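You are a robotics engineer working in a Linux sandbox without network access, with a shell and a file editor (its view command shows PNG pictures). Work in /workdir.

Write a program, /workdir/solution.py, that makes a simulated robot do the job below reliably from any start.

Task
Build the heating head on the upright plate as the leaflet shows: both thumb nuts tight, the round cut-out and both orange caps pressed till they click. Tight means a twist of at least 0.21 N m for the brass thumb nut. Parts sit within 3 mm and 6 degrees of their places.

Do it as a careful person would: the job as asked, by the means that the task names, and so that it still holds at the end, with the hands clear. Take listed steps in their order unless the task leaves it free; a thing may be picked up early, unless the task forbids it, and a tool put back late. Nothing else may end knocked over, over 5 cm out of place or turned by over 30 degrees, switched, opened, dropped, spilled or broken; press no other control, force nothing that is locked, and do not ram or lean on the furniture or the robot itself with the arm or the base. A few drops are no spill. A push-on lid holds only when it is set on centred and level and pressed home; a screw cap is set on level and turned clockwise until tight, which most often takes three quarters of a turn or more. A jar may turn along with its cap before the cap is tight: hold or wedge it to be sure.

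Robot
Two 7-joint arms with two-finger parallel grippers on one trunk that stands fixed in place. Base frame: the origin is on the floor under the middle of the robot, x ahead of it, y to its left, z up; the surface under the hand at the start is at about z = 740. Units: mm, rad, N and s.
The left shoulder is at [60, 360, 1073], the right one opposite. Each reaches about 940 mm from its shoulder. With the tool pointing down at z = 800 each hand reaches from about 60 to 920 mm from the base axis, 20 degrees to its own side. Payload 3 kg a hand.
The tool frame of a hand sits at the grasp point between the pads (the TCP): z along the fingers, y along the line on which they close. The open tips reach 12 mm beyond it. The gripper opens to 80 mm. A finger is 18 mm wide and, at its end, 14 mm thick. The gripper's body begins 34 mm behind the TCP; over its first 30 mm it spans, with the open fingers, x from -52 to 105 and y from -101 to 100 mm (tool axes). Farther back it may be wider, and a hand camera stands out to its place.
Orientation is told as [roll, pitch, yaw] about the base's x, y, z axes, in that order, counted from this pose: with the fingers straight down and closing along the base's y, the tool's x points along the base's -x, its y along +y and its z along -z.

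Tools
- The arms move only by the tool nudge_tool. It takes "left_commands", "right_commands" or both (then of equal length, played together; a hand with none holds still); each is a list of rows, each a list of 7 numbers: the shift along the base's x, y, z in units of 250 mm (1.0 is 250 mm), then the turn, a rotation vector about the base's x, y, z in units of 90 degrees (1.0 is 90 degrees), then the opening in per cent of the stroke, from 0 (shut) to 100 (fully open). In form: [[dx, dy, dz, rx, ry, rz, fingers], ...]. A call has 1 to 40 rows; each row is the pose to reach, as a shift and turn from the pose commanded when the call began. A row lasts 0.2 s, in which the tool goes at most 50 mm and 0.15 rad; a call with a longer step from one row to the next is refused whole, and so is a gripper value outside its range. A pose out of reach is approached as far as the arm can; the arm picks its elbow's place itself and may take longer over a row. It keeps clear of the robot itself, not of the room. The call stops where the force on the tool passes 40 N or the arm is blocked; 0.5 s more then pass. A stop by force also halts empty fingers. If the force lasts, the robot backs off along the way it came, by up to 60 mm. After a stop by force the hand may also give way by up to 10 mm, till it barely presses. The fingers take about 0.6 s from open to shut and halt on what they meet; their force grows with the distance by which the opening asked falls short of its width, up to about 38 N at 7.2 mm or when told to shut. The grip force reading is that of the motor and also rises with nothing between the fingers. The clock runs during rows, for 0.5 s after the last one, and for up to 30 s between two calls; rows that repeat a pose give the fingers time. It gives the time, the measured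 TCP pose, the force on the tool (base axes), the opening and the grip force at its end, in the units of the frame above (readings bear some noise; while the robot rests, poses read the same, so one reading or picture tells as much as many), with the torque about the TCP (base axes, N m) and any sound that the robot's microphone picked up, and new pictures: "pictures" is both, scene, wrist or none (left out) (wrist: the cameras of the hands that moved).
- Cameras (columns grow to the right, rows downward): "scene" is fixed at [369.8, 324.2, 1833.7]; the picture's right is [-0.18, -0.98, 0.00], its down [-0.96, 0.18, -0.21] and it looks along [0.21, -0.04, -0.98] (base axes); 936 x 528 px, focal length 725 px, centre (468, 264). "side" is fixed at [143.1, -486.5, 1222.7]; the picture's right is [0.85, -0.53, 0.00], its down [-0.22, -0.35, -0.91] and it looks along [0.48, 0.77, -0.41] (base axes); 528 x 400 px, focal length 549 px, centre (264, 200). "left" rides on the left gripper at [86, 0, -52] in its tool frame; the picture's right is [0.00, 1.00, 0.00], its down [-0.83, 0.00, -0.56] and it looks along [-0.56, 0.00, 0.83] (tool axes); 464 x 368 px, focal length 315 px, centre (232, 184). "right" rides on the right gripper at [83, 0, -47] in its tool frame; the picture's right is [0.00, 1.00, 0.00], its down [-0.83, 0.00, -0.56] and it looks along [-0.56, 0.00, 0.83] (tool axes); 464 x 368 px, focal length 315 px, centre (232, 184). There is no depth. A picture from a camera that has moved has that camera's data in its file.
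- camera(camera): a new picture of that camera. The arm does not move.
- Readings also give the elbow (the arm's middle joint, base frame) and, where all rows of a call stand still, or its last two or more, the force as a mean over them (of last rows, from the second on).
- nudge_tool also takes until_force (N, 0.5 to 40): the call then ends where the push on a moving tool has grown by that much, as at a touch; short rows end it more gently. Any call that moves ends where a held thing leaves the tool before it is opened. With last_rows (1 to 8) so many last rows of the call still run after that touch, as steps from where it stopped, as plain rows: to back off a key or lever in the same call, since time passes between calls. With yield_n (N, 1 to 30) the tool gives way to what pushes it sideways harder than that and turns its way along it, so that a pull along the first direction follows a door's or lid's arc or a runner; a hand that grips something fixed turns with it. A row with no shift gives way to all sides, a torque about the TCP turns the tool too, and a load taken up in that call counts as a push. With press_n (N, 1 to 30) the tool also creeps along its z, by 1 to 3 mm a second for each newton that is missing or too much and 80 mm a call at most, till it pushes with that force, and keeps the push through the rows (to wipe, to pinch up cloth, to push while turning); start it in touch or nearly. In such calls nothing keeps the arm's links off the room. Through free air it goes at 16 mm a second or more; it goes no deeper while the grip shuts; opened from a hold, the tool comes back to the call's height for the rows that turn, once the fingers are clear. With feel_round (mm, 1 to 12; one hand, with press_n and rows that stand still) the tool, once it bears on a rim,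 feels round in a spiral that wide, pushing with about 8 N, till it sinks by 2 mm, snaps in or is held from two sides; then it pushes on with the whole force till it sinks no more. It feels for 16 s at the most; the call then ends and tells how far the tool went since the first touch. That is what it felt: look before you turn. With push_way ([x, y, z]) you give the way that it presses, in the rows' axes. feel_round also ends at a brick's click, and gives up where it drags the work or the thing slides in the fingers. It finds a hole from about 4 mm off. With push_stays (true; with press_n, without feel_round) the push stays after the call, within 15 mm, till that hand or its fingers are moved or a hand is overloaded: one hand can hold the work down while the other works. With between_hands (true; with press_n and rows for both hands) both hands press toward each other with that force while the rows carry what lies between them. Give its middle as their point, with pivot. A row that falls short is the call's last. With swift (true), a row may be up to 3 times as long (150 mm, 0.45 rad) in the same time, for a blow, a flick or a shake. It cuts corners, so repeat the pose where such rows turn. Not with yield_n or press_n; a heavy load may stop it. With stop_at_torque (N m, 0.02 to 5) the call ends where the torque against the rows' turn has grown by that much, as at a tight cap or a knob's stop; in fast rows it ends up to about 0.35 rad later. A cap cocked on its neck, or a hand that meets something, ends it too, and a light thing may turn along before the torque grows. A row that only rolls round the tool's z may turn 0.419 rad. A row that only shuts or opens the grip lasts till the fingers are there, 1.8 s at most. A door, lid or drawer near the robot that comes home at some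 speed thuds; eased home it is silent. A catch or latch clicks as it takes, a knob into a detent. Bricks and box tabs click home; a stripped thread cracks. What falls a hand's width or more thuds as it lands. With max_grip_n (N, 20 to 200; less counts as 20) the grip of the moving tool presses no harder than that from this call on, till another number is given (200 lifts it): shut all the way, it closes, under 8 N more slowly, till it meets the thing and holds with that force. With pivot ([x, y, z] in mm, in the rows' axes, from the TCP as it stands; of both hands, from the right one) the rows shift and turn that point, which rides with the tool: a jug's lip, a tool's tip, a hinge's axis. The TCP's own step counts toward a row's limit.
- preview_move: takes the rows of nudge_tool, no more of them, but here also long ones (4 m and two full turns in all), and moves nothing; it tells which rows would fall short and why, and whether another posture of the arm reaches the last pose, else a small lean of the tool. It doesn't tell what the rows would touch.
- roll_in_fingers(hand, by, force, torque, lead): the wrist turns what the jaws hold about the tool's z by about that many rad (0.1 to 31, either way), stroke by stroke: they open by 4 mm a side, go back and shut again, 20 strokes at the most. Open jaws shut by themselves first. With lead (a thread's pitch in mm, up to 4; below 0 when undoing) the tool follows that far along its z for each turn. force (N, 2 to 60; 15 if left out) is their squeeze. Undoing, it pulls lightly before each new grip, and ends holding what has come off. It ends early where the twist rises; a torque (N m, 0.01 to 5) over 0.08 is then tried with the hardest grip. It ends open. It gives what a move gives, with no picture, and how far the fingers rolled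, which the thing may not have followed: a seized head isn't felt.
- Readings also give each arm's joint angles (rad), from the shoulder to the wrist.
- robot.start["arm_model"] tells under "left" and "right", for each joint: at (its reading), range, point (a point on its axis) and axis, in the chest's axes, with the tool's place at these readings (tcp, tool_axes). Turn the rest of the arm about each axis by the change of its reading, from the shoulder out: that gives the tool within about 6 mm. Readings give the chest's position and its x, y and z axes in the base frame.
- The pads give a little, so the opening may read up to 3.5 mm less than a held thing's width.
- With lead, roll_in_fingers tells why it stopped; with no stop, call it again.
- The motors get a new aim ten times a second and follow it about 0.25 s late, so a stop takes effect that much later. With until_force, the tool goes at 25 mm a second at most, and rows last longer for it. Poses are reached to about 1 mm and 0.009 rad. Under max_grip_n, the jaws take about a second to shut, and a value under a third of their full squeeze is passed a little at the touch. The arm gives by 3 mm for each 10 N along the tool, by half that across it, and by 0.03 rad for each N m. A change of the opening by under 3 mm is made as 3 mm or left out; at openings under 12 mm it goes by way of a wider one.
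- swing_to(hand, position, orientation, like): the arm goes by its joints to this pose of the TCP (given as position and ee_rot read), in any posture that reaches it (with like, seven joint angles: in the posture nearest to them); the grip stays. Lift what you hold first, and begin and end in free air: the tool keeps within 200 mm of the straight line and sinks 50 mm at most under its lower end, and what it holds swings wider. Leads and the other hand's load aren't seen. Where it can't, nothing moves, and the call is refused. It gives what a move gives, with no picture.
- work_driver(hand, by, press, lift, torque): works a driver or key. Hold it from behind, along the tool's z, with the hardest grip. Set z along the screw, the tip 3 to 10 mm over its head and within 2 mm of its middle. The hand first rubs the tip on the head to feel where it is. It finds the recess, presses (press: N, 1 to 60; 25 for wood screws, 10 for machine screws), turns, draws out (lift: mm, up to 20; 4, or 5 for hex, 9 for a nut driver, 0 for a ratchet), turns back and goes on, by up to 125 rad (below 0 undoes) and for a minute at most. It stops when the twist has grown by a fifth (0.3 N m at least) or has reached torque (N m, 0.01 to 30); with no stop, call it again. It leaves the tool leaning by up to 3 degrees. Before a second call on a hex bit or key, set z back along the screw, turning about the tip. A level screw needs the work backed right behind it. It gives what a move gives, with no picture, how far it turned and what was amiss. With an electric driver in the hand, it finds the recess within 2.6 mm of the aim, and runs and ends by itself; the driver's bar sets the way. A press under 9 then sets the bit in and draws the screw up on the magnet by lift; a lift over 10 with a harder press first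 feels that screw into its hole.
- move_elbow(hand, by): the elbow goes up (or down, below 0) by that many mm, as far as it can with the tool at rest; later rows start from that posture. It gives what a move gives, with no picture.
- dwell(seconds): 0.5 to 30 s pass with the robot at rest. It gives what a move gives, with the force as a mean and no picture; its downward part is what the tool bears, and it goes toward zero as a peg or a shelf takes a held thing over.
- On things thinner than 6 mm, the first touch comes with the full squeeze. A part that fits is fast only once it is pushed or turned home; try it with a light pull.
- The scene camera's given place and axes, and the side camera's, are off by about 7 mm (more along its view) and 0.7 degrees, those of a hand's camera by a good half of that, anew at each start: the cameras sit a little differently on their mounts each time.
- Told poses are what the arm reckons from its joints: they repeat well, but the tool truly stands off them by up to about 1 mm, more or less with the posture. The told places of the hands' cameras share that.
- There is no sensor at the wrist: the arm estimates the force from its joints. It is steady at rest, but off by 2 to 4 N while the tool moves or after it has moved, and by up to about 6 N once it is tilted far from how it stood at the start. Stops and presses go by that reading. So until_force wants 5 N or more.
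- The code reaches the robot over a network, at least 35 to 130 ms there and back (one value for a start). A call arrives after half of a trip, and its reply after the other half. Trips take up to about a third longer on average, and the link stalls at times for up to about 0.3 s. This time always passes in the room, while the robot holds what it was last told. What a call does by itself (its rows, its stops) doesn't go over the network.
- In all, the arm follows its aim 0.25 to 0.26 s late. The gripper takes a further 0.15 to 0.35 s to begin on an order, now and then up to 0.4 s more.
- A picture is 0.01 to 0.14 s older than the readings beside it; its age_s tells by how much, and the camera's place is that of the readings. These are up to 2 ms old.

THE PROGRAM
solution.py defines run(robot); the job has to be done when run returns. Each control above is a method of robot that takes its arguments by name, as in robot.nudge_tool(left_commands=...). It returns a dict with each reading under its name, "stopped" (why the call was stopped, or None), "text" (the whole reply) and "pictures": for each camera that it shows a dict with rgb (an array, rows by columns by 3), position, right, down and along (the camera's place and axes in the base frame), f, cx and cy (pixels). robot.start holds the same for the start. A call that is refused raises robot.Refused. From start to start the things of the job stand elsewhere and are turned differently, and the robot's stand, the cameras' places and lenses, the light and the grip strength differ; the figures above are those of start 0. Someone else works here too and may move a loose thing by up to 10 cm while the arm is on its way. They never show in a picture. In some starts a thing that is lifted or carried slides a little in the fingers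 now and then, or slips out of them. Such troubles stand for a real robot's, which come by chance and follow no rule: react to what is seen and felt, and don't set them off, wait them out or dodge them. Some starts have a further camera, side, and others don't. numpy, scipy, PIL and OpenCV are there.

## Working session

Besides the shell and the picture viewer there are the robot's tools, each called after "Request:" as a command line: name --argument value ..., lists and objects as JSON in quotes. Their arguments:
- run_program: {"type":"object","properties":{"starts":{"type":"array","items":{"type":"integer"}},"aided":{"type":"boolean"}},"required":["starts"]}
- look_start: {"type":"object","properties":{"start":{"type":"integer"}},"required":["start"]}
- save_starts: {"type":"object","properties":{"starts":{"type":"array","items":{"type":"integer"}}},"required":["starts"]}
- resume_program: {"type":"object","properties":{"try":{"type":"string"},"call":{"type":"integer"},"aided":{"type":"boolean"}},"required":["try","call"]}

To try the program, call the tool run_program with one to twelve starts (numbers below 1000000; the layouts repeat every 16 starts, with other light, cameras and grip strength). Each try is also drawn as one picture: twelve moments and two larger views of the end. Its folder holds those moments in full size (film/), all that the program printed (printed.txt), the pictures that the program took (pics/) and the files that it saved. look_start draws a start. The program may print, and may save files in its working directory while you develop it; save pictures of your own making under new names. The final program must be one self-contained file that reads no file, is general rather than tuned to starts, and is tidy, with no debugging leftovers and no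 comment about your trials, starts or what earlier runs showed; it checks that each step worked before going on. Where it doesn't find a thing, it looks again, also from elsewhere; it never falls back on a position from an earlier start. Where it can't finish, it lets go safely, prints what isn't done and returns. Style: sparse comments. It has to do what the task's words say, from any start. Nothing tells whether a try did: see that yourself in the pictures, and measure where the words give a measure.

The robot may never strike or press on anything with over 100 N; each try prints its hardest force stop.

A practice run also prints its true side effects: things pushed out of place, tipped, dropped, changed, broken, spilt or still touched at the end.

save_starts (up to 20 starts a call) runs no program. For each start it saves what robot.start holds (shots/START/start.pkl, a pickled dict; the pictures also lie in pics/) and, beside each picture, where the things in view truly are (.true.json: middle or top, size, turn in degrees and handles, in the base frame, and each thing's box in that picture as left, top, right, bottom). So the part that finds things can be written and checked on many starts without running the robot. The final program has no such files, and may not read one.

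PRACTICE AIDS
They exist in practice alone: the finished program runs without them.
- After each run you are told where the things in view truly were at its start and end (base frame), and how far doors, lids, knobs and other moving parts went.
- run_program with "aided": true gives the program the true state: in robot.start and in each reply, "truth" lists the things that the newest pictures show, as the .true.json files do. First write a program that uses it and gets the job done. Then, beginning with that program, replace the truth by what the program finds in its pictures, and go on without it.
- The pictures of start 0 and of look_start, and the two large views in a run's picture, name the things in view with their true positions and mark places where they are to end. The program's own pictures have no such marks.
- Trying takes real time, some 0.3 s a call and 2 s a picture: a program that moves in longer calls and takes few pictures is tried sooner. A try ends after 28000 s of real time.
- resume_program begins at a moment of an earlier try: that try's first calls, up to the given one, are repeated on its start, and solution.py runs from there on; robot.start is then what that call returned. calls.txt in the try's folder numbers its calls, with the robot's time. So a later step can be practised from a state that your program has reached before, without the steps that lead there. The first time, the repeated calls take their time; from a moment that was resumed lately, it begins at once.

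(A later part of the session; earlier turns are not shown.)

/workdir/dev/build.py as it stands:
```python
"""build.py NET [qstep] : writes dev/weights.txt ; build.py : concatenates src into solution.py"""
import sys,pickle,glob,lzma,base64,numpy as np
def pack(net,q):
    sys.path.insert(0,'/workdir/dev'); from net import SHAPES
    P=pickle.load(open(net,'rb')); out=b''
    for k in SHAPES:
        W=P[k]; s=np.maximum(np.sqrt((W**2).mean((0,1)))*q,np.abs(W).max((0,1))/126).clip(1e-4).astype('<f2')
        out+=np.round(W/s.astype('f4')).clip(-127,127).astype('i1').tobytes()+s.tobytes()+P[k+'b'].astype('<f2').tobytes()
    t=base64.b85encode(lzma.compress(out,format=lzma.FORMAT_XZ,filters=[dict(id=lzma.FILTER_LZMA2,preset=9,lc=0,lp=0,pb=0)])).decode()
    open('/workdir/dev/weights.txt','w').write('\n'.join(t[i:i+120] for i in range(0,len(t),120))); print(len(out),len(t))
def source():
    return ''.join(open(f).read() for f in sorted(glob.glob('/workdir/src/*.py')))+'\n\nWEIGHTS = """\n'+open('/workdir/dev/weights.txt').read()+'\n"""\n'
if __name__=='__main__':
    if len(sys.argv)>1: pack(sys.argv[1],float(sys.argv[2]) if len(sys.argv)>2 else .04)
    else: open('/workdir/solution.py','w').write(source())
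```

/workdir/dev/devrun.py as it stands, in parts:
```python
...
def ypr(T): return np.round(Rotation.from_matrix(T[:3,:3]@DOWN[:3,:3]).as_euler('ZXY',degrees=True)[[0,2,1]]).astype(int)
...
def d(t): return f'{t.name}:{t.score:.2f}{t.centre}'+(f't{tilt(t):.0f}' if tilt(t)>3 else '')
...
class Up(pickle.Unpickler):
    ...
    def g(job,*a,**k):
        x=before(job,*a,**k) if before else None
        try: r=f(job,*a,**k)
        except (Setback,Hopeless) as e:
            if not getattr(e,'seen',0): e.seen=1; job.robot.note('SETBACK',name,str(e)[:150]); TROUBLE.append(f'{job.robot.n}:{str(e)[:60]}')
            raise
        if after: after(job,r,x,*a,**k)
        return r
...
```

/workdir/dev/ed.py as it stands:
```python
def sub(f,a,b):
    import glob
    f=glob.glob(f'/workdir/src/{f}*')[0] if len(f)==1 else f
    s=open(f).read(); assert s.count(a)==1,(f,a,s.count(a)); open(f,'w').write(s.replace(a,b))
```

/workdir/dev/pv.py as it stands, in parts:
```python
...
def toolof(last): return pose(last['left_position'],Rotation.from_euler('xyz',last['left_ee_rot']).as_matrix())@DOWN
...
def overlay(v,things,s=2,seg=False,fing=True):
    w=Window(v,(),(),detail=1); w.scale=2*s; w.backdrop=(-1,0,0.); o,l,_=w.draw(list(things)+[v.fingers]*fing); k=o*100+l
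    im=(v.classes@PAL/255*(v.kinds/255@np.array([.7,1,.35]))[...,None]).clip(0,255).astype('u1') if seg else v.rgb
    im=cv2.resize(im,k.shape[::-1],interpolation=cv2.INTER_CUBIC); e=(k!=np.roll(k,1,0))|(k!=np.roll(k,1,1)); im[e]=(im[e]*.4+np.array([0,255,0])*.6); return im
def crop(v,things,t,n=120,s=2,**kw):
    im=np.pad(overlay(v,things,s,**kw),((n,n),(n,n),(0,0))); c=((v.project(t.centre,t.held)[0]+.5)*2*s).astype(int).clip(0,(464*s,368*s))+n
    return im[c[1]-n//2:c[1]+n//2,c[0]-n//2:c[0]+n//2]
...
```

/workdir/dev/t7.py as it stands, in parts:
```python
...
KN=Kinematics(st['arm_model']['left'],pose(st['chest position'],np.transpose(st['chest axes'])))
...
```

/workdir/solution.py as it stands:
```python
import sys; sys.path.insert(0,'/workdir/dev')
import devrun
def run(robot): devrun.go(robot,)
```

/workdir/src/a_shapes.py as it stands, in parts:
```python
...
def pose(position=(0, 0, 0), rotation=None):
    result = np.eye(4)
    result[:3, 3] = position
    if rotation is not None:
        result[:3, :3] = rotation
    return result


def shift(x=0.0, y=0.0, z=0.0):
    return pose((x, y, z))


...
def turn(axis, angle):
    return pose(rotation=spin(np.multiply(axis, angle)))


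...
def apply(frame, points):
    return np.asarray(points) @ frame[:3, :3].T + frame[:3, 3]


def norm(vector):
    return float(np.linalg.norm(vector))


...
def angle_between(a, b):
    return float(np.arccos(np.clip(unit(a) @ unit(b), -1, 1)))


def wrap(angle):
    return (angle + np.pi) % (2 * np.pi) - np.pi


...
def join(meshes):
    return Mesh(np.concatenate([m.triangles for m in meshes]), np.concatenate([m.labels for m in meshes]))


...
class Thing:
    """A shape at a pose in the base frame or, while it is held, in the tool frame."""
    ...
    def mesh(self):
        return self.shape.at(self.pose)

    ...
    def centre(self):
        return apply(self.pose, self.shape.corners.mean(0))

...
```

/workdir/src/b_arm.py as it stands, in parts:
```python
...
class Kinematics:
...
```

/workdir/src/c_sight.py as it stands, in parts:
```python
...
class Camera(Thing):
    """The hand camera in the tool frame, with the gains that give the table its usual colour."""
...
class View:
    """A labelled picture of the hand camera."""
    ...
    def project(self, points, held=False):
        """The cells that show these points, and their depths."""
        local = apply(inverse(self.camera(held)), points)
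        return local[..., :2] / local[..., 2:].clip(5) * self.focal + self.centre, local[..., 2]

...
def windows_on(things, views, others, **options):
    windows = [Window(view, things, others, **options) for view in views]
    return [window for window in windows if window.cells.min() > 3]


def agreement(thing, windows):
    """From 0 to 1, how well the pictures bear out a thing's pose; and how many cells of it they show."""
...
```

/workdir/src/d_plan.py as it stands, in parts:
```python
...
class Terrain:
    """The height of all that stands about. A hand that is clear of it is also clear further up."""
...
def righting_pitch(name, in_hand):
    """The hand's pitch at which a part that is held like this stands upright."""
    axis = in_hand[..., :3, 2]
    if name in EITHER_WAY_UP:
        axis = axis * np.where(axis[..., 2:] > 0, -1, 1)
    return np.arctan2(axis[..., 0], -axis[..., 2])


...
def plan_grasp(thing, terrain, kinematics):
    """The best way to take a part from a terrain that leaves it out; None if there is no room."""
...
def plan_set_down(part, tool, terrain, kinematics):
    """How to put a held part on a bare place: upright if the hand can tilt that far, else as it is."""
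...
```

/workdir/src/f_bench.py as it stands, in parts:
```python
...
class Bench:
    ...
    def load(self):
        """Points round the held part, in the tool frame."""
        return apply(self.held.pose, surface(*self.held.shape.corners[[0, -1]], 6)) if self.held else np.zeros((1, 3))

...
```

```bash
cd /workdir/dev; cat > t10.py <<'EOF'
from devrun import *
from t7 import KN as K0
st=pickle.load(open('/workdir/shots/0/start.pkl','rb')); KN=Kinematics(st['arm_model']['left'],pose(st['chest position'],np.transpose(st['chest axes'])))
te=Terrain([])
def lay(n,tilt,yaw):
    t=Thing(n,turn(Z,yaw*DEG)@tilt); t.pose=shift(*(500,540)-t.centre[:2],740-t.mesh.triangles[...,2].min())@t.pose; return t
for n in HOLDS:
  for nm,tl in (('side',turn(Y,np.pi/2)),('over',turn(X,np.pi))):
    if nm=='side' and n in('shield','pad','flange','tag','washer') or nm=='over' and n in EITHER_WAY_UP+('element',): continue
    out=[]
    for yaw in(0,90,180):
        t=lay(n,tl,yaw); g=plan_grasp(t,te,KN)
        if not g: out.append('NONE'); continue
        H=inverse(g.tool)@t.pose; t.pose=H; t.firm=g.firm; t.gripped=HOLDS[n].width-1; r=plan_set_down(t,g.tool,te,KN)
        out.append(f'{ypr(g.tool)} {g.cost:.1f} rp{righting_pitch(n,H)/DEG:.0f} -> '+(f'{ypr(r.tool)} tilt {angle_between((r.tool@H)[:3,2],Z)/DEG:.0f} fall {apply(r.tool@H,t.shape.triangles)[...,2].min()-740:.0f}' if r else 'NONE'))
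    print(n,nm,' | '.join(out))
EOF
sed -i '/t7 import/d' t10.py; python3 t10.py
```

```text
element side [ 0 50  0] 7.3 rp-40 -> [-15 -31   0] tilt 9 fall 0 | [90 50  0] 7.3 rp-40 -> [  0 -31   0] tilt 9 fall 0 | [  0 -30   0] 8.2 rp60 -> [ 0 50  0] tilt 10 fall -0
link side [180 -30   0] 6.1 rp60 -> [165  50   0] tilt 10 fall 0 | [-90 -30   0] 5.9 rp60 -> [-90  50   0] tilt 10 fall 0 | [  0 -30   0] 5.9 rp60 -> [ 0 50  0] tilt 10 fall 0
link over [0 0 0] 12.0 rp180 -> [0 0 0] tilt 180 fall 0 | [90  0  0] 12.0 rp-180 -> [90  0  0] tilt 180 fall 0 | [-90   0   0] 12.0 rp180 -> [-90   0   0] tilt 180 fall 0
sensor side [180 -30   0] 6.2 rp60 -> [165  50   0] tilt 10 fall 0 | [-90 -30   0] 5.9 rp60 -> [-90  50   0] tilt 10 fall 0 | [  0 -30   0] 5.9 rp60 -> [ 0 50  0] tilt 10 fall 0
sensor over [0 0 0] 12.0 rp180 -> [0 0 0] tilt 180 fall 0 | [90  0  0] 12.0 rp-180 -> [90  0  0] tilt 180 fall 0 | [-90   0   0] 12.0 rp180 -> [-90   0   0] tilt 180 fall 0
bead side [  0 -30   0] 6.0 rp60 -> [ 0 50  0] tilt 170 fall 8 | [-90 -30   0] 5.9 rp60 -> [-90  50   0] tilt 10 fall 8 | [  0 -30   0] 6.0 rp60 -> [ 0 50  0] tilt 10 fall 8
spacer side [  0 -30   0] 6.0 rp60 -> [ 0 50  0] tilt 170 fall 5 | [-90 -30   0] 5.9 rp60 -> [-90  50   0] tilt 10 fall 5 | [  0 -30   0] 6.0 rp60 -> [ 0 50  0] tilt 10 fall 5
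shield over [-90   0   0] 12.0 rp-180 -> [-90   0   0] tilt 180 fall 0 | [0 0 0] 12.0 rp-180 -> [0 0 0] tilt 180 fall 0 | [90  0  0] 12.0 rp-180 -> [90  0  0] tilt 180 fall 0
flange over [-90   0   0] 12.0 rp-180 -> [-90   0   0] tilt 180 fall 0 | [0 0 0] 12.0 rp-180 -> [0 0 0] tilt 180 fall 0 | [90  0  0] 12.0 rp-180 -> [90  0  0] tilt 180 fall 0
tag over [0 0 0] 12.0 rp180 -> [0 0 0] tilt 180 fall 0 | [-90   0   0] 12.0 rp-180 -> [-90   0   0] tilt 180 fall 0 | [0 0 0] 12.0 rp-180 -> [0 0 0] tilt 180 fall 0
nut side [180 -30  -7] 7.3 rp60 -> [165  50   0] tilt 10 fall 1 | [-90 -30   7] 7.3 rp60 -> [-90  50   0] tilt 10 fall 1 | [  0 -30  -7] 7.3 rp60 -> [ 0 50  0] tilt 10 fall 1
nut over [0 0 0] 12.0 rp180 -> [0 0 0] tilt 180 fall 0 | [90  0  0] 12.0 rp-180 -> [90  0  0] tilt 180 fall 0 | [-90   0   0] 12.0 rp180 -> [-90   0   0] tilt 180 fall 0
cutout side [180 -30   0] 7.6 rp60 -> [165  50   0] tilt 10 fall 3 | [-90 -30   0] 7.3 rp60 -> [-90  50   0] tilt 10 fall 3 | [  0 -30   0] 7.4 rp60 -> [ 0 50  0] tilt 10 fall 3
cutout over [0 0 0] 12.0 rp180 -> [0 0 0] tilt 180 fall 0 | [90  0  0] 12.0 rp-180 -> [90  0  0] tilt 180 fall 0 | [-90   0   0] 12.0 rp180 -> [-90   0   0] tilt 180 fall 0
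bush side [180 -30   0] 6.1 rp60 -> [165  50   0] tilt 10 fall 2 | [-90 -30   0] 5.9 rp60 -> [-90  50   0] tilt 10 fall 2 | [  0 -30   0] 5.9 rp60 -> [ 0 50  0] tilt 10 fall 2
bush over [0 0 0] 12.0 rp180 -> [0 0 0] tilt 180 fall 0 | [90  0  0] 12.0 rp-180 -> [90  0  0] tilt 180 fall 0 | [-90   0   0] 12.0 rp180 -> [-90   0   0] tilt 180 fall 0
cap side [180 -30   0] 8.4 rp60 -> [165  50   0] tilt 10 fall 4 | [-90 -30   0] 8.2 rp60 -> [-90  50   0] tilt 10 fall 4 | [  0 -30   0] 8.3 rp60 -> [ 0 50  0] tilt 10 fall 4
cap over [0 0 0] 12.0 rp180 -> [0 0 0] tilt 180 fall 0 | [90  0  0] 12.0 rp-180 -> [90  0  0] tilt 180 fall 0 | [-90   0   0] 12.0 rp180 -> [-90   0   0] tilt 180 fall 0
```

```bash
cd /workdir/dev; python3 - <<'EOF'
from ed import sub
sub('d','''    """How to put a held part on a bare place: upright if the hand can tilt that far, else as it is."""
    pitch, upright = np.arcsin(tool[2, 0]), righting_pitch(part.name, part.pose)
    nearest = np.clip(upright, *PITCH_RANGE)
    if part.firm and (abs(upright - nearest) < TOPPLES or abs(wrap(upright - pitch)) > 120 * DEG):
        pitch = nearest
''','''    """How to put a held part on a bare place: upright if the hand can tilt that far, else turned by a quarter."""
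    pitch, upright = np.arcsin(tool[2, 0]), righting_pitch(part.name, part.pose)
    nearest = np.clip(upright, *np.multiply(PITCH_RANGE, 1.8 if HOLDS[part.name].across is X else 1))
    if part.firm and (abs(upright - nearest) < TOPPLES or abs(wrap(upright - pitch)) > 120 * DEG):
        pitch = nearest
    else:
        tool = pose(tool[:3, 3]) @ turn(Z, np.pi / 2) @ pose(rotation=tool[:3, :3])
''')
sub('d','''    costs += 3 * (np.abs(slide) > 25)
''','''    costs += 3 * (np.abs(slide) > 25) + 8 * (not firm and axis[2] < -0.5 and thing.name not in EITHER_WAY_UP)
''')
EOF
python3 t10.py | grep over; time python3 fake.py 24 link bead shield element; grep "^#" ../runs/F24/calls.log | grep -v -e "# head" -e "# held" -e "# review" -e "# insert" -e "=== " -e verified | cut -c1-120 | tail -n +2 | head -70; tail -1 n2.log
```

```text
link over [-90 -30   0] 17.0 rp150 -> [-90  50   0] tilt 100 fall 8 | [-10 -30   0] 17.0 rp150 -> [-15  50   0] tilt 100 fall 8 | [-90 -30   0] 17.0 rp150 -> [-90  50   0] tilt 100 fall 8
sensor over [-90 -30   0] 17.0 rp150 -> [-90  50   0] tilt 100 fall 9 | [-10 -30   0] 17.0 rp150 -> [-15  50   0] tilt 100 fall 9 | [-90 -30   0] 17.0 rp150 -> [-90  50   0] tilt 100 fall 9
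shield over [-90 -30   0] 17.1 rp150 -> [-90  90   0] tilt 60 fall 0 | [  0 -30   0] 17.3 rp150 -> [ 0 90  0] tilt 60 fall 0 | [-90 -30   0] 17.1 rp150 -> [-90  90   0] tilt 60 fall 0
flange over [-90 -30   0] 17.0 rp150 -> [-90  90   0] tilt 60 fall 0 | [  0 -30   0] 17.2 rp150 -> [ 0 90  0] tilt 60 fall 0 | [-90 -30   0] 17.0 rp150 -> [-90  90   0] tilt 60 fall 0
tag over [  0 -30   0] 17.7 rp150 -> [ 0 50  0] tilt 100 fall 0 | [-90 -30   0] 17.7 rp150 -> [-90  50   0] tilt 100 fall 5 | [ 0 40  0] 17.8 rp-140 -> [-15 -31   0] tilt 109 fall -0
nut over [-90 -30   0] 17.7 rp150 -> [-90  50   0] tilt 100 fall 1 | [-40 -30   0] 17.7 rp150 -> [-45  50   0] tilt 100 fall 1 | [-90 -30   0] 17.7 rp150 -> [-90  50   0] tilt 100 fall 1
cutout over [-90 -30   0] 17.0 rp150 -> [-90  50   0] tilt 100 fall 7 | [-10 -30   0] 17.0 rp150 -> [-15  50   0] tilt 100 fall 7 | [-90 -30   0] 17.0 rp150 -> [-90  50   0] tilt 100 fall 7
bush over [-90 -30   0] 17.3 rp150 -> [-90  50   0] tilt 100 fall 7 | [-170  -30    0] 17.3 rp150 -> [165  50   0] tilt 100 fall 7 | [-90 -30   0] 17.3 rp150 -> [-90  50   0] tilt 100 fall 7
cap over [-90 -30   0] 17.0 rp150 -> [-90  50   0] tilt 100 fall 8 | [-10 -30   0] 17.0 rp150 -> [-15  50   0] tilt 100 fall 8 | [-90 -30   0] 17.0 rp150 -> [-90  50   0] tilt 100 fall 8
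END calls 805 t 1720.4000000000074 cpu 158 55:the element slipped out of the fingers | 140:the link slipped out of the fingers | 214:the bead slipped out of the fingers | 310:the shield slipped out of the fingers
placed 19 of 19 worst 0.30564076410971025 [] mem 326
# seize element:0.77[681.7 626.1 804. ] [0, 0, 0] open 52 cost 0.0 firm True corr [0.03, -0.01, -0.03]
# SETBACK move the element slipped out of the fingers
# seize element:0.60[678.5 622.8 788. ]t90 [2, 0, 0] open 52 cost 11.4 firm True corr [-0.05, -1.18, 1.64]
# SET DOWN element:0.92[49.   0.   4.1]t90 True
# seize element:0.90[455.1 540.2 743.9]t90 [-105, -20, 0] open 52 cost 8.0 firm True corr [0.04, 0.02, -0.05]
# SET DOWN element:0.90[-43.1  -0.   27.8]t70 True
# seize element:0.90[470.1 540.  743.8]t90 [165, 50, 0] open 46 cost 7.3 firm True corr [0.05, -0.0, -0.02]
# SET DOWN element:0.92[24.1  0.  46.7]t40 True
# seize element:0.76[681.9 626.3 804. ] [0, 0, 0] open 52 cost 0.0 firm True corr [0.03, -0.0, -0.03]
# seize link:0.96[666.2 813.7 758.3] [91, 0, 0] open 23 cost 0.2 firm True corr [0.0, 0.01, -0.13]
# SETBACK move the link slipped out of the fingers
# seize link:0.97[663.9 797.7 746.4]t90 [-1, 0, 0] open 23 cost 11.0 firm True corr [0.0, 0.01, -0.02]
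# SET DOWN link:0.99[10.8  0.1  7. ]t90 True
# seize link:0.98[425.  755.  746.4]t90 [-90, -30, 0] open 23 cost 5.9 firm True corr [-0.02, -0.07, 0.02]
# seize sensor:0.96[755.6 633.4 762.8] [77, 0, 0] open 23 cost 0.0 firm True corr [0.01, 0.02, -0.1]
# seize bead:0.96[766.4 544.6 746.3] [-121, 0, 0] open 25 cost 0.0 firm True corr [0.0, -0.02, -0.14]
# SETBACK move the bead slipped out of the fingers
# seize bead:0.96[610.  290.4 746.3] [-85, 0, 0] open 25 cost 0.0 firm True corr [-0.01, -0.07, -0.13]
# seize bead:0.95[767.4 528.6 746.2] [7, 0, 0] open 25 cost 0.0 firm True corr [0.07, -0.02, -0.21]
# seize spacer:0.94[612.5 362.6 748.6] [49, 0, 0] open 26 cost 0.0 firm True corr [0.03, -0.03, -0.31]
# seize spacer:0.94[699.1  -3.5 748.6] [-85, 0, 0] open 26 cost 0.0 firm True corr [-0.0, 0.02, -0.25]
# seize shield:0.95[492.  672.5 746.1] [88, 0, 0] open 63 cost 0.0 firm True corr [-0.01, 0.02, 0.06]
# SETBACK move the shield slipped out of the fingers
# seize shield:0.94[467.4 640.6 745.9] [88, 0, 0] open 63 cost 0.0 firm True corr [-0.02, -0.02, -0.06]
# seize pad:0.94[529.5 410.8 745.1] [100, 0, 0] open 54 cost 0.3 firm True corr [-0.0, -0.04, 0.01]
# DRAG flange:0.92[804.2 414.4 746.4]
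# short 8.77
# seize flange:0.93[780.9 501.3 746.4] [91, 0, -7] open 54 cost 8.3 firm True corr [-0.01, -0.06, -0.07]
# seize tag:0.91[646.8 216.9 758.2]t50 [24, 0, 12] open 26 cost 15.7 firm False corr [0.02, -0.0, 0.09]
# SET DOWN tag:0.97[-13.   -3.8   7.4]t39 False
# seize tag:0.96[544.9 215.  744.9] [70, 0, 0] open 26 cost 0.0 firm True corr [-0.02, 0.01, -0.11]
# seize washer:0.92[666.6 139.2 748.9] [-54, 0, 0] open 26 cost 0.0 firm True corr [0.02, 0.0, -0.01]
# seize nut:0.96[742.1 226.  747.1] [162, 0, 0] open 38 cost 0.3 firm True corr [0.01, 0.03, -0.28]
# short 3.16
# seize nut:0.95[864.6 123.6 746.8] [-152, 40, 0] open 38 cost 4.7 firm True corr [0.08, -0.09, -0.56]
# SET DOWN nut:0.97[-7.8  0.  12.3]t40 True
# seize nut:0.96[549.9 135.  747.2] [-149, 0, 0] open 38 cost 0.3 firm True corr [-0.07, -0.07, -0.2]
# short 3.04
# seize cutout:0.95[837.1 680.6 747.9]t98 [16, -30, 0] open 35 cost 13.4 firm False corr [0.04, 0.0, -0.08]
# SET DOWN cutout:0.98[3.4 1.5 8.5]t97 False
# seize cutout:0.97[505.1 664.9 747.9]t90 [-90, -30, 0] open 26 cost 7.3 firm True corr [0.0, -0.09, -0.03]
# SET DOWN cutout:0.94[ 2.   0.1 10.2]t60 True
# seize cutout:0.95[505.  664.9 749.5] [-61, 0, 0] open 26 cost 0.0 firm True corr [-0.02, -0.09, -0.3]
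# seize bush:0.93[623.7 563.5 775.4] [-13, 0, 0] open 25 cost 0.3 firm True corr [-0.03, -0.01, -0.09]
# seize bush:0.93[623.6 603.3 775.4] [15, 0, 0] open 25 cost 0.3 firm True corr [-0.05, 0.01, -0.08]
# seize cap:0.96[786.1 593.9 746.7]t89 [-7, 0, 0] open 31 cost 12.1 firm False corr [0.06, 0.01, -0.01]
# SET DOWN cap:0.98[0.1 1.1 6.7]t89 False
# seize cap:0.96[505.1 595.  746.4]t90 [0, -30, 0] open 23 cost 8.1 firm True corr [0.02, 0.04, -0.04]
# SET DOWN cap:0.96[ 1.7  0.1 10.3]t60 True
# seize cap:0.96[450.  594.9 747.8] [-154, 0, 0] open 23 cost 0.0 firm True corr [0.02, -0.04, -0.14]
# seize cap:0.97[769.6 748.6 746.5]t90 [-27, -30, 0] open 23 cost 8.9 firm True corr [0.04, -0.03, 0.0]
# SET DOWN cap:0.97[ 2.4  0.  11.1]t60 True
# seize cap:0.97[475.1 705.  747.8] [-1, 0, 0] open 23 cost 0.0 firm True corr [0.06, -0.01, -0.15]
0.68 step 19634 loss 0.1190 0.0628
real	2m41.222s
user	2m31.926s
sys	0m6.164s
```

```bash
cd /workdir/dev; cp n2.pkl /tmp/n2tmp.pkl; python3 build.py /tmp/n2tmp.pkl; ./mk ""
```

```text
111908 117140
```

Request:
run_program --starts '[0]' --aided true

```text
start 0: the program ran to its end; ended at 1874 s after 686 calls; force stops 2, the hardest at 48 N; side effects: none; picture: runs/027_start0/film.png
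truly, at the start (base frame, mm): hairpin heating element middle [632.0, 525.0, 804.0], turned -90.0 degrees; brass heat sensor middle [522.0, 412.0, 763.0], turned 21.0 degrees; red thermal link middle [477.0, 520.0, 758.0], turned 118.0 degrees; blue ceramic bead middle [684.0, 158.0, 746.0], turned -140.0 degrees; steel spacer middle [758.0, 261.0, 749.0], turned -62.0 degrees; white ceramic bush middle [574.0, 503.0, 775.0], turned -90.0 degrees; blue ceramic bead middle [655.0, -139.0, 746.0], turned -8.0 degrees; steel spacer middle [642.0, 156.0, 757.0], turned 92.0 degrees; white ceramic bush middle [574.0, 463.0, 775.0], turned -90.0 degrees; steel heat shield middle [722.0, 548.0, 746.0], turned -91.0 degrees; brown insulating pad middle [571.0, 252.0, 745.0], turned 95.0 degrees; black flange middle [744.0, 29.0, 746.0], turned 40.0 degrees; yellow earth tag middle [605.0, 83.0, 753.0], turned -102.0 degrees; steel washer middle [632.0, 38.0, 749.0], turned -94.0 degrees; brass thumb nut middle [507.0, -10.0, 747.0], turned -165.0 degrees; orange terminal cap middle [714.0, 417.0, 746.0], turned -75.0 degrees
truly, at the end (base frame, mm): hairpin heating element middle [633.0, 525.0, 804.0], turned -90.0 degrees; brass heat sensor middle [522.0, 412.0, 763.0], turned 21.0 degrees; red thermal link middle [477.0, 520.0, 758.0], turned 118.0 degrees; blue ceramic bead middle [684.0, 158.0, 746.0], turned -140.0 degrees; steel spacer middle [758.0, 261.0, 749.0], turned -62.0 degrees; white ceramic bush middle [574.0, 503.0, 775.0], turned -90.0 degrees; blue ceramic bead middle [655.0, -139.0, 746.0], turned -8.0 degrees; steel spacer middle [642.0, 156.0, 757.0], turned 92.0 degrees; white ceramic bush middle [574.0, 463.0, 775.0], turned -90.0 degrees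; steel heat shield middle [722.0, 548.0, 746.0], turned -91.0 degrees; brown insulating pad middle [571.0, 252.0, 745.0], turned 95.0 degrees; black flange middle [744.0, 29.0, 746.0], turned 40.0 degrees; yellow earth tag middle [605.0, 83.0, 753.0], turned -102.0 degrees; steel washer middle [632.0, 38.0, 749.0], turned -94.0 degrees; brass thumb nut middle [507.0, -10.0, 747.0], turned -165.0 degrees; orange terminal cap middle [714.0, 417.0, 746.0], turned -75.0 degrees
e 267, in run
    job.do(step)
    ~~~~~~^^^^^^
  File "/workdir/dev/devrun.py", line 33, in g
    try: r=f(job,*a,**k)
           ~^^^^^^^^^^^^
  File "/workdir/src/g_job.py", line 247, in do
    self.pick(step.name)
    ~~~~~~~~~^^^^^^^^^^^
  File "/workdir/dev/devrun.py", line 33, in g
    try: r=f(job,*a,**k)
           ~^^^^^^^^^^^^
  File "/workdir/src/g_job.py", line 40, in pick
    part, views = self.locate(name)
                  ~~~~~~~~~~~^^^^^^
  File "/workdir/dev/devrun.py", line 33, in g
    try: r=f(job,*a,**k)
           ~^^^^^^^^^^^^
  File "/workdir/src/f_bench.py", line 207, in locate
    raise Hopeless(f"the {name} was not found")
job.Hopeless: the element was not found

END calls 686 t 1873.3 cpu 244 241:the arm was stopped on its way: off course | 340:the arm was stopped on its way: stopped in row 9 (left hand) | 342:the arm was stopped on its way: stopped in row 2 (left hand) | 469:the arm was stopped on its way: stopped in row 16 (left hand | 686:the element was not found
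```

```bash
cd /workdir/dev; tail -2 n2.log; grep "^#" ../runs/027*/calls.log | cut -c1-900 | head -1;  grep "^#" ../runs/027*/calls.log | cut -c1-220 | sed -n 2,14p; for r in "236 242" "337 343" "467 470"; do W=330 ./lg 027 $r | grep -v "^# rev"; done
```

```text
0.95 step 27454 loss 0.0971 0.0562
0.99 step 28612 loss 0.1116 0.0578
# survey leaflet:0.66[875.8 334.5 872.7] rack:0.68[602.5 526.1 757.1] board:0.75[603.   75.6 750.5] holder:0.00[655.3 300.9 760.1] plate:0.00[655.  300.6 840.5] shield:0.91[722.2 548.9 746.2] pad:0.86[571.2 253.2 745.1] flange:0.81[745.4  30.2 746.5] bead:0.76[ 656.2 -137.6  746.5] spacer:0.76[758.4 262.1 748.9] bead:0.75[684.5 158.7 746.5] bush:0.73[573.8 463.9 775.7] spacer:0.70[641.8 157.6 757. ] bush:0.70[573.9 503.9 775.7] tag:0.69[606.   83.4 753.1] nut:0.69[434.1 222.  747.5] cap:0.68[714.  417.6 746.9]t90 nut:0.68[508.1  -8.4 747.4] sensor:0.67[522.1 412.9 763.1] cap:0.64[661.2 463.  746.9]t92 washer:0.63[632.8  38.4 749. ] link:0.61[476.8 520.7 758.5] cutout:0.59[568.  675.7 748. ]t94 mount [90.03, -1.69, -52.99]
# === STEP 0 element call 45 cpu 34 mem 269
# review [47] - shield:0.91[722.2 548.9 746.2] flange:0.81[745.4  30.2 746.5] + flange:0.48[742.8  37.4 746.5]t180 err[-1.2  8.4  0.5]
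# review [47, 49] - tag:0.69[606.   83.4 753.1] + tag:0.56[609.1  84.9 760.1]t27 err[4.1 1.9 7.1]
# review [47, 49, 51] - flange:0.48[742.8  37.4 746.5]t180 + flange:0.53[745.1  29.7 746.5] err[1.1 0.7 0.5]
# review [49, 51, 53] -  + 
# review [51, 53, 55] -  + 
# review [53, 55, 57] - spacer:0.70[641.8 157.6 757. ] tag:0.56[609.1  84.9 760.1]t27 + tag:0.66[605.9  82.4 754.1]t17 err[ 0.9 -0.6  1.1] spacer:0.35[642.2 157.3 757.1] err[0.2 1.3 0.1]
# review [55, 57, 59] -  + 
# review [57, 59, 61] -  + 
# review [59, 61, 63] -  + 
# review [61, 63, 65] -  + 
# review [63, 65, 67] - sensor:0.67[522.1 412.9 763.1] + shield:0.57[771.8 599.2 746. ] element:0.36[632.3 525.6 804.1] err[0.3 0.6 0.1] sensor:0.52[522.  412.1 763. ] err[-0.   0.1 -0. ]
# review [69, 71] - bush:0.70[573.9 503.9 775.7] shield:0.57[771.8 599.2 746. ] element:0.36[632.3 525.6 804.1] + shield:0.73[721.1 548.3 746.1] err[-0.9  0.3  0.1] bush:0.55[572.7 503.  775. ]t4 err[-1.3  0.  -0. ]
236 26r d=(6.6 560.5 31.5) g=40.0  -> (449.9 359.7 1079.7) F(-0.5 -1.0 0.2) w=40.2 tz=-0.07 
237 swing_to position=[449.98, 359.94, 1079.94] orientation=[0.0, -0.0, -0.0] -> (449.9 359.5 1079.8) F(-0.8 -1.2 0.1) w=40.2 tz=-0.07 
238 28r d=(-6.5 -559.7 -246.1) g=40.0  -> (443.0 -200.4 1047.8) F(-0.9 -1.5 0.6) w=40.2 tz=0.11 left hand out of reach, approached as far as the arm can: row 21 (row 21: the arm would meet the other arm; short by 6.0 mm and 0.0 rad)
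239 26r d=(7.0 560.4 32.2) g=40.0  -> (450.6 360.8 1079.1) F(-0.1 -1.0 0.2) w=40.2 tz=0.03 
240 swing_to position=[450.12, 360.16, 1079.82] orientation=[0.0, -0.0, 0.0] -> (449.9 359.9 1079.6) F(-0.4 -0.3 0.7) w=40.2 tz=-0.02 
241 28r d=(-6.5 -560.1 -245.9) g=40.0  -> (443.5 -200.0 1047.8) F(0.1 -2.3 0.0) w=40.2 tz=0.05 left hand out of reach, approached as far as the arm can: row 21 (row 21: the arm would meet the other arm; short by 7.0 mm and 0.0 rad)
# SETBACK travel the arm was stopped on its way: off course
242 5r d=(0.0 0.0 45.0) g=40.0  -> (443.5 -200.0 1092.9) F(-0.8 -1.4 0.7) w=40.2 tz=0.09 
338 9r d=(13.3 -119.6 -0.1) g=40.0  -> (595.9 756.6 852.8) F(-0.4 -1.7 -0.2) w=40.2 tz=0.09 
340 11r d=(-157.7 190.2 -18.5) g=40.0  -> (482.6 908.6 854.3) F(-0.4 -0.3 -0.3) w=40.2 tz=-0.01 the left wrist leant on something, up to 75 N | stopped in row 9 (left hand): the force on the tool passed its limit at 40 N (the readings are from after the stop); the commanded pose is now the measured one
# SETBACK travel the arm was stopped on its way: stopped in row 9 (left hand): the force on the tool passed its limit at 40 N (the readings are from after the stop); t
341 5r d=(0.0 0.0 45.0) g=40.0  -> (480.8 907.6 861.2) F(-1.1 -2.3 -1.6) w=40.2 tz=-0.06 the left wrist leant on something, up to 30 N | stopped in row 4 (left hand): the arm was blocked; the commanded pose is now the measured one
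342 14r d=(126.2 -345.9 13.3) g=40.0  -> (481.0 907.1 867.0) F(1.1 -0.8 0.4) w=40.2 tz=-0.07 the left wrist leant on something, up to 24 N | stopped in row 2 (left hand): the arm was blocked; the commanded pose is now the measured one
# SETBACK travel the arm was stopped on its way: stopped in row 2 (left hand): the arm was blocked; the commanded pose is now the measured one
343 5r d=(0.0 0.0 45.0) g=40.0  -> (481.4 906.1 912.3) F(-0.6 -0.4 0.1) w=40.2 tz=0.10 
467 8r d=(149.8 48.2 -19.8) g=40.0  -> (625.2 490.2 833.5) F(0.5 -1.1 0.6) w=40.2 tz=-0.01 
469 36r d=(60.7 -36.0 19.9) g=40.0  -> (629.8 487.1 852.2) F(-6.0 -1.3 -1.0) w=40.2 tz=0.15 stopped in row 16 (left hand): the force on the tool passed its limit at 48 N (the readings are from after the stop); the commanded pose is now the measured one
# SETBACK travel the arm was stopped on its way: stopped in row 16 (left hand): the force on the tool passed its limit at 48 N (the readings are from after the stop); 
470 5r d=(0.0 0.0 45.0) g=40.0  -> (630.4 486.1 897.6) F(-0.2 -0.6 -0.3) w=40.2 tz=0.03 
```

```bash
cd /workdir/dev; python3 build.py n2.pkl; cat > rv.py <<'EOF'
"""rv.py RUN n1,n2,.. [name] : overlay of the logged state on views (rgb over seg); name -> crops round that thing"""
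from devrun import *
import pv
from lib import sheet
def state_for(L,n):
    S=[v for k,v in L if k=='state']; c=[s for s in S if n in s['views']]
    return c[-1] if c else ([s for s in S if s['n']>=n] or S[-1:])[0]
def view_of(L,n,st=None):
    p=[v for k,v in L if k=='pic' and v['n']==n][0]; st=st or state_for(L,n)
    if 'rgb' not in p: p['rgb']=cv2.imdecode(np.frombuffer(p['png'],np.uint8),1)[...,::-1].copy()
    T=pv.toolof(p['last']); m=Camera(p,T); m.pose=st['mount']; m.gains=st['gains']; v=View(p,T,p['last']['left_width'],m); v.rgb=p['rgb']; v.n=n; v.truth=p.get('truth')
    K=[]
    for nm,P,h,sc,_ in st['things']: t=Thing(nm,P,h); t.score=sc; K.append(t)
    return v,K
if __name__=='__main__':
    L=harness.load(sys.argv[1],False); cols=[]
    for n in eval(sys.argv[2]+','):
        v,K=view_of(L,n)
        if len(sys.argv)>3:
            c=[t for t in K if t.name==sys.argv[3]]; t=max(c,key=lambda t:(t.held,-norm(v.project(t.centre,t.held)[0]-v.centre))); print(n,d(t),np.round(agreement(t,windows_on([t],[v],K)),2).tolist())
            s=int(sys.argv[4]) if len(sys.argv)>4 else 2; cols.append(np.vstack([pv.crop(v,K,t,300,s,seg=g) for g in(0,1)]))
        else: cols.append(np.vstack([pv.overlay(v,K,1,seg=g) for g in(0,1)]))
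    cv2.imwrite('/workdir/v/a.png',np.hstack(cols)[...,::-1])
EOF
python3 rv.py 027 69,71,47; grep -e "^340 " -e "^338 " -e "^469 " -e "^238 " ../runs/027*/calls.log | cut -c1-140; python3 - <<'EOF'
import harness
for k,v in harness.load('027',False):
    if k=='call' and v['n'] in(340,): print(v['o']['left_joint angles'],v['o']['left_elbow'])
EOF
```

```text
111908 116910
238 t=619 l 28r d=(-6.5 -559.7 -246.1) g=40.0  -> (443.0 -200.4 1047.8) rot(-0.002 0.609 -2.095) F(-0.9 -1.5 0.6) w=40.2 tz=0.11 left hand o
338 t=928 l 9r d=(13.3 -119.6 -0.1) g=40.0  -> (595.9 756.6 852.8) rot(-0.002 -0.176 1.744) F(-0.4 -1.7 -0.2) w=40.2 tz=0.09 
340 t=931 l 11r d=(-157.7 190.2 -18.5) g=40.0  -> (482.6 908.6 854.3) rot(0.054 0.438 2.044) F(-0.4 -0.3 -0.3) w=40.2 tz=-0.01 the left wris
469 t=1285 l 36r d=(60.7 -36.0 19.9) g=40.0  -> (629.8 487.1 852.2) rot(-0.328 0.276 -0.010) F(-6.0 -1.3 -1.0) w=40.2 tz=0.15 stopped in row
[-0.782, 0.909, -0.328, 1.262, 0.611, 1.358, 0.763] [252.1, 588.9, 1205.9]
```

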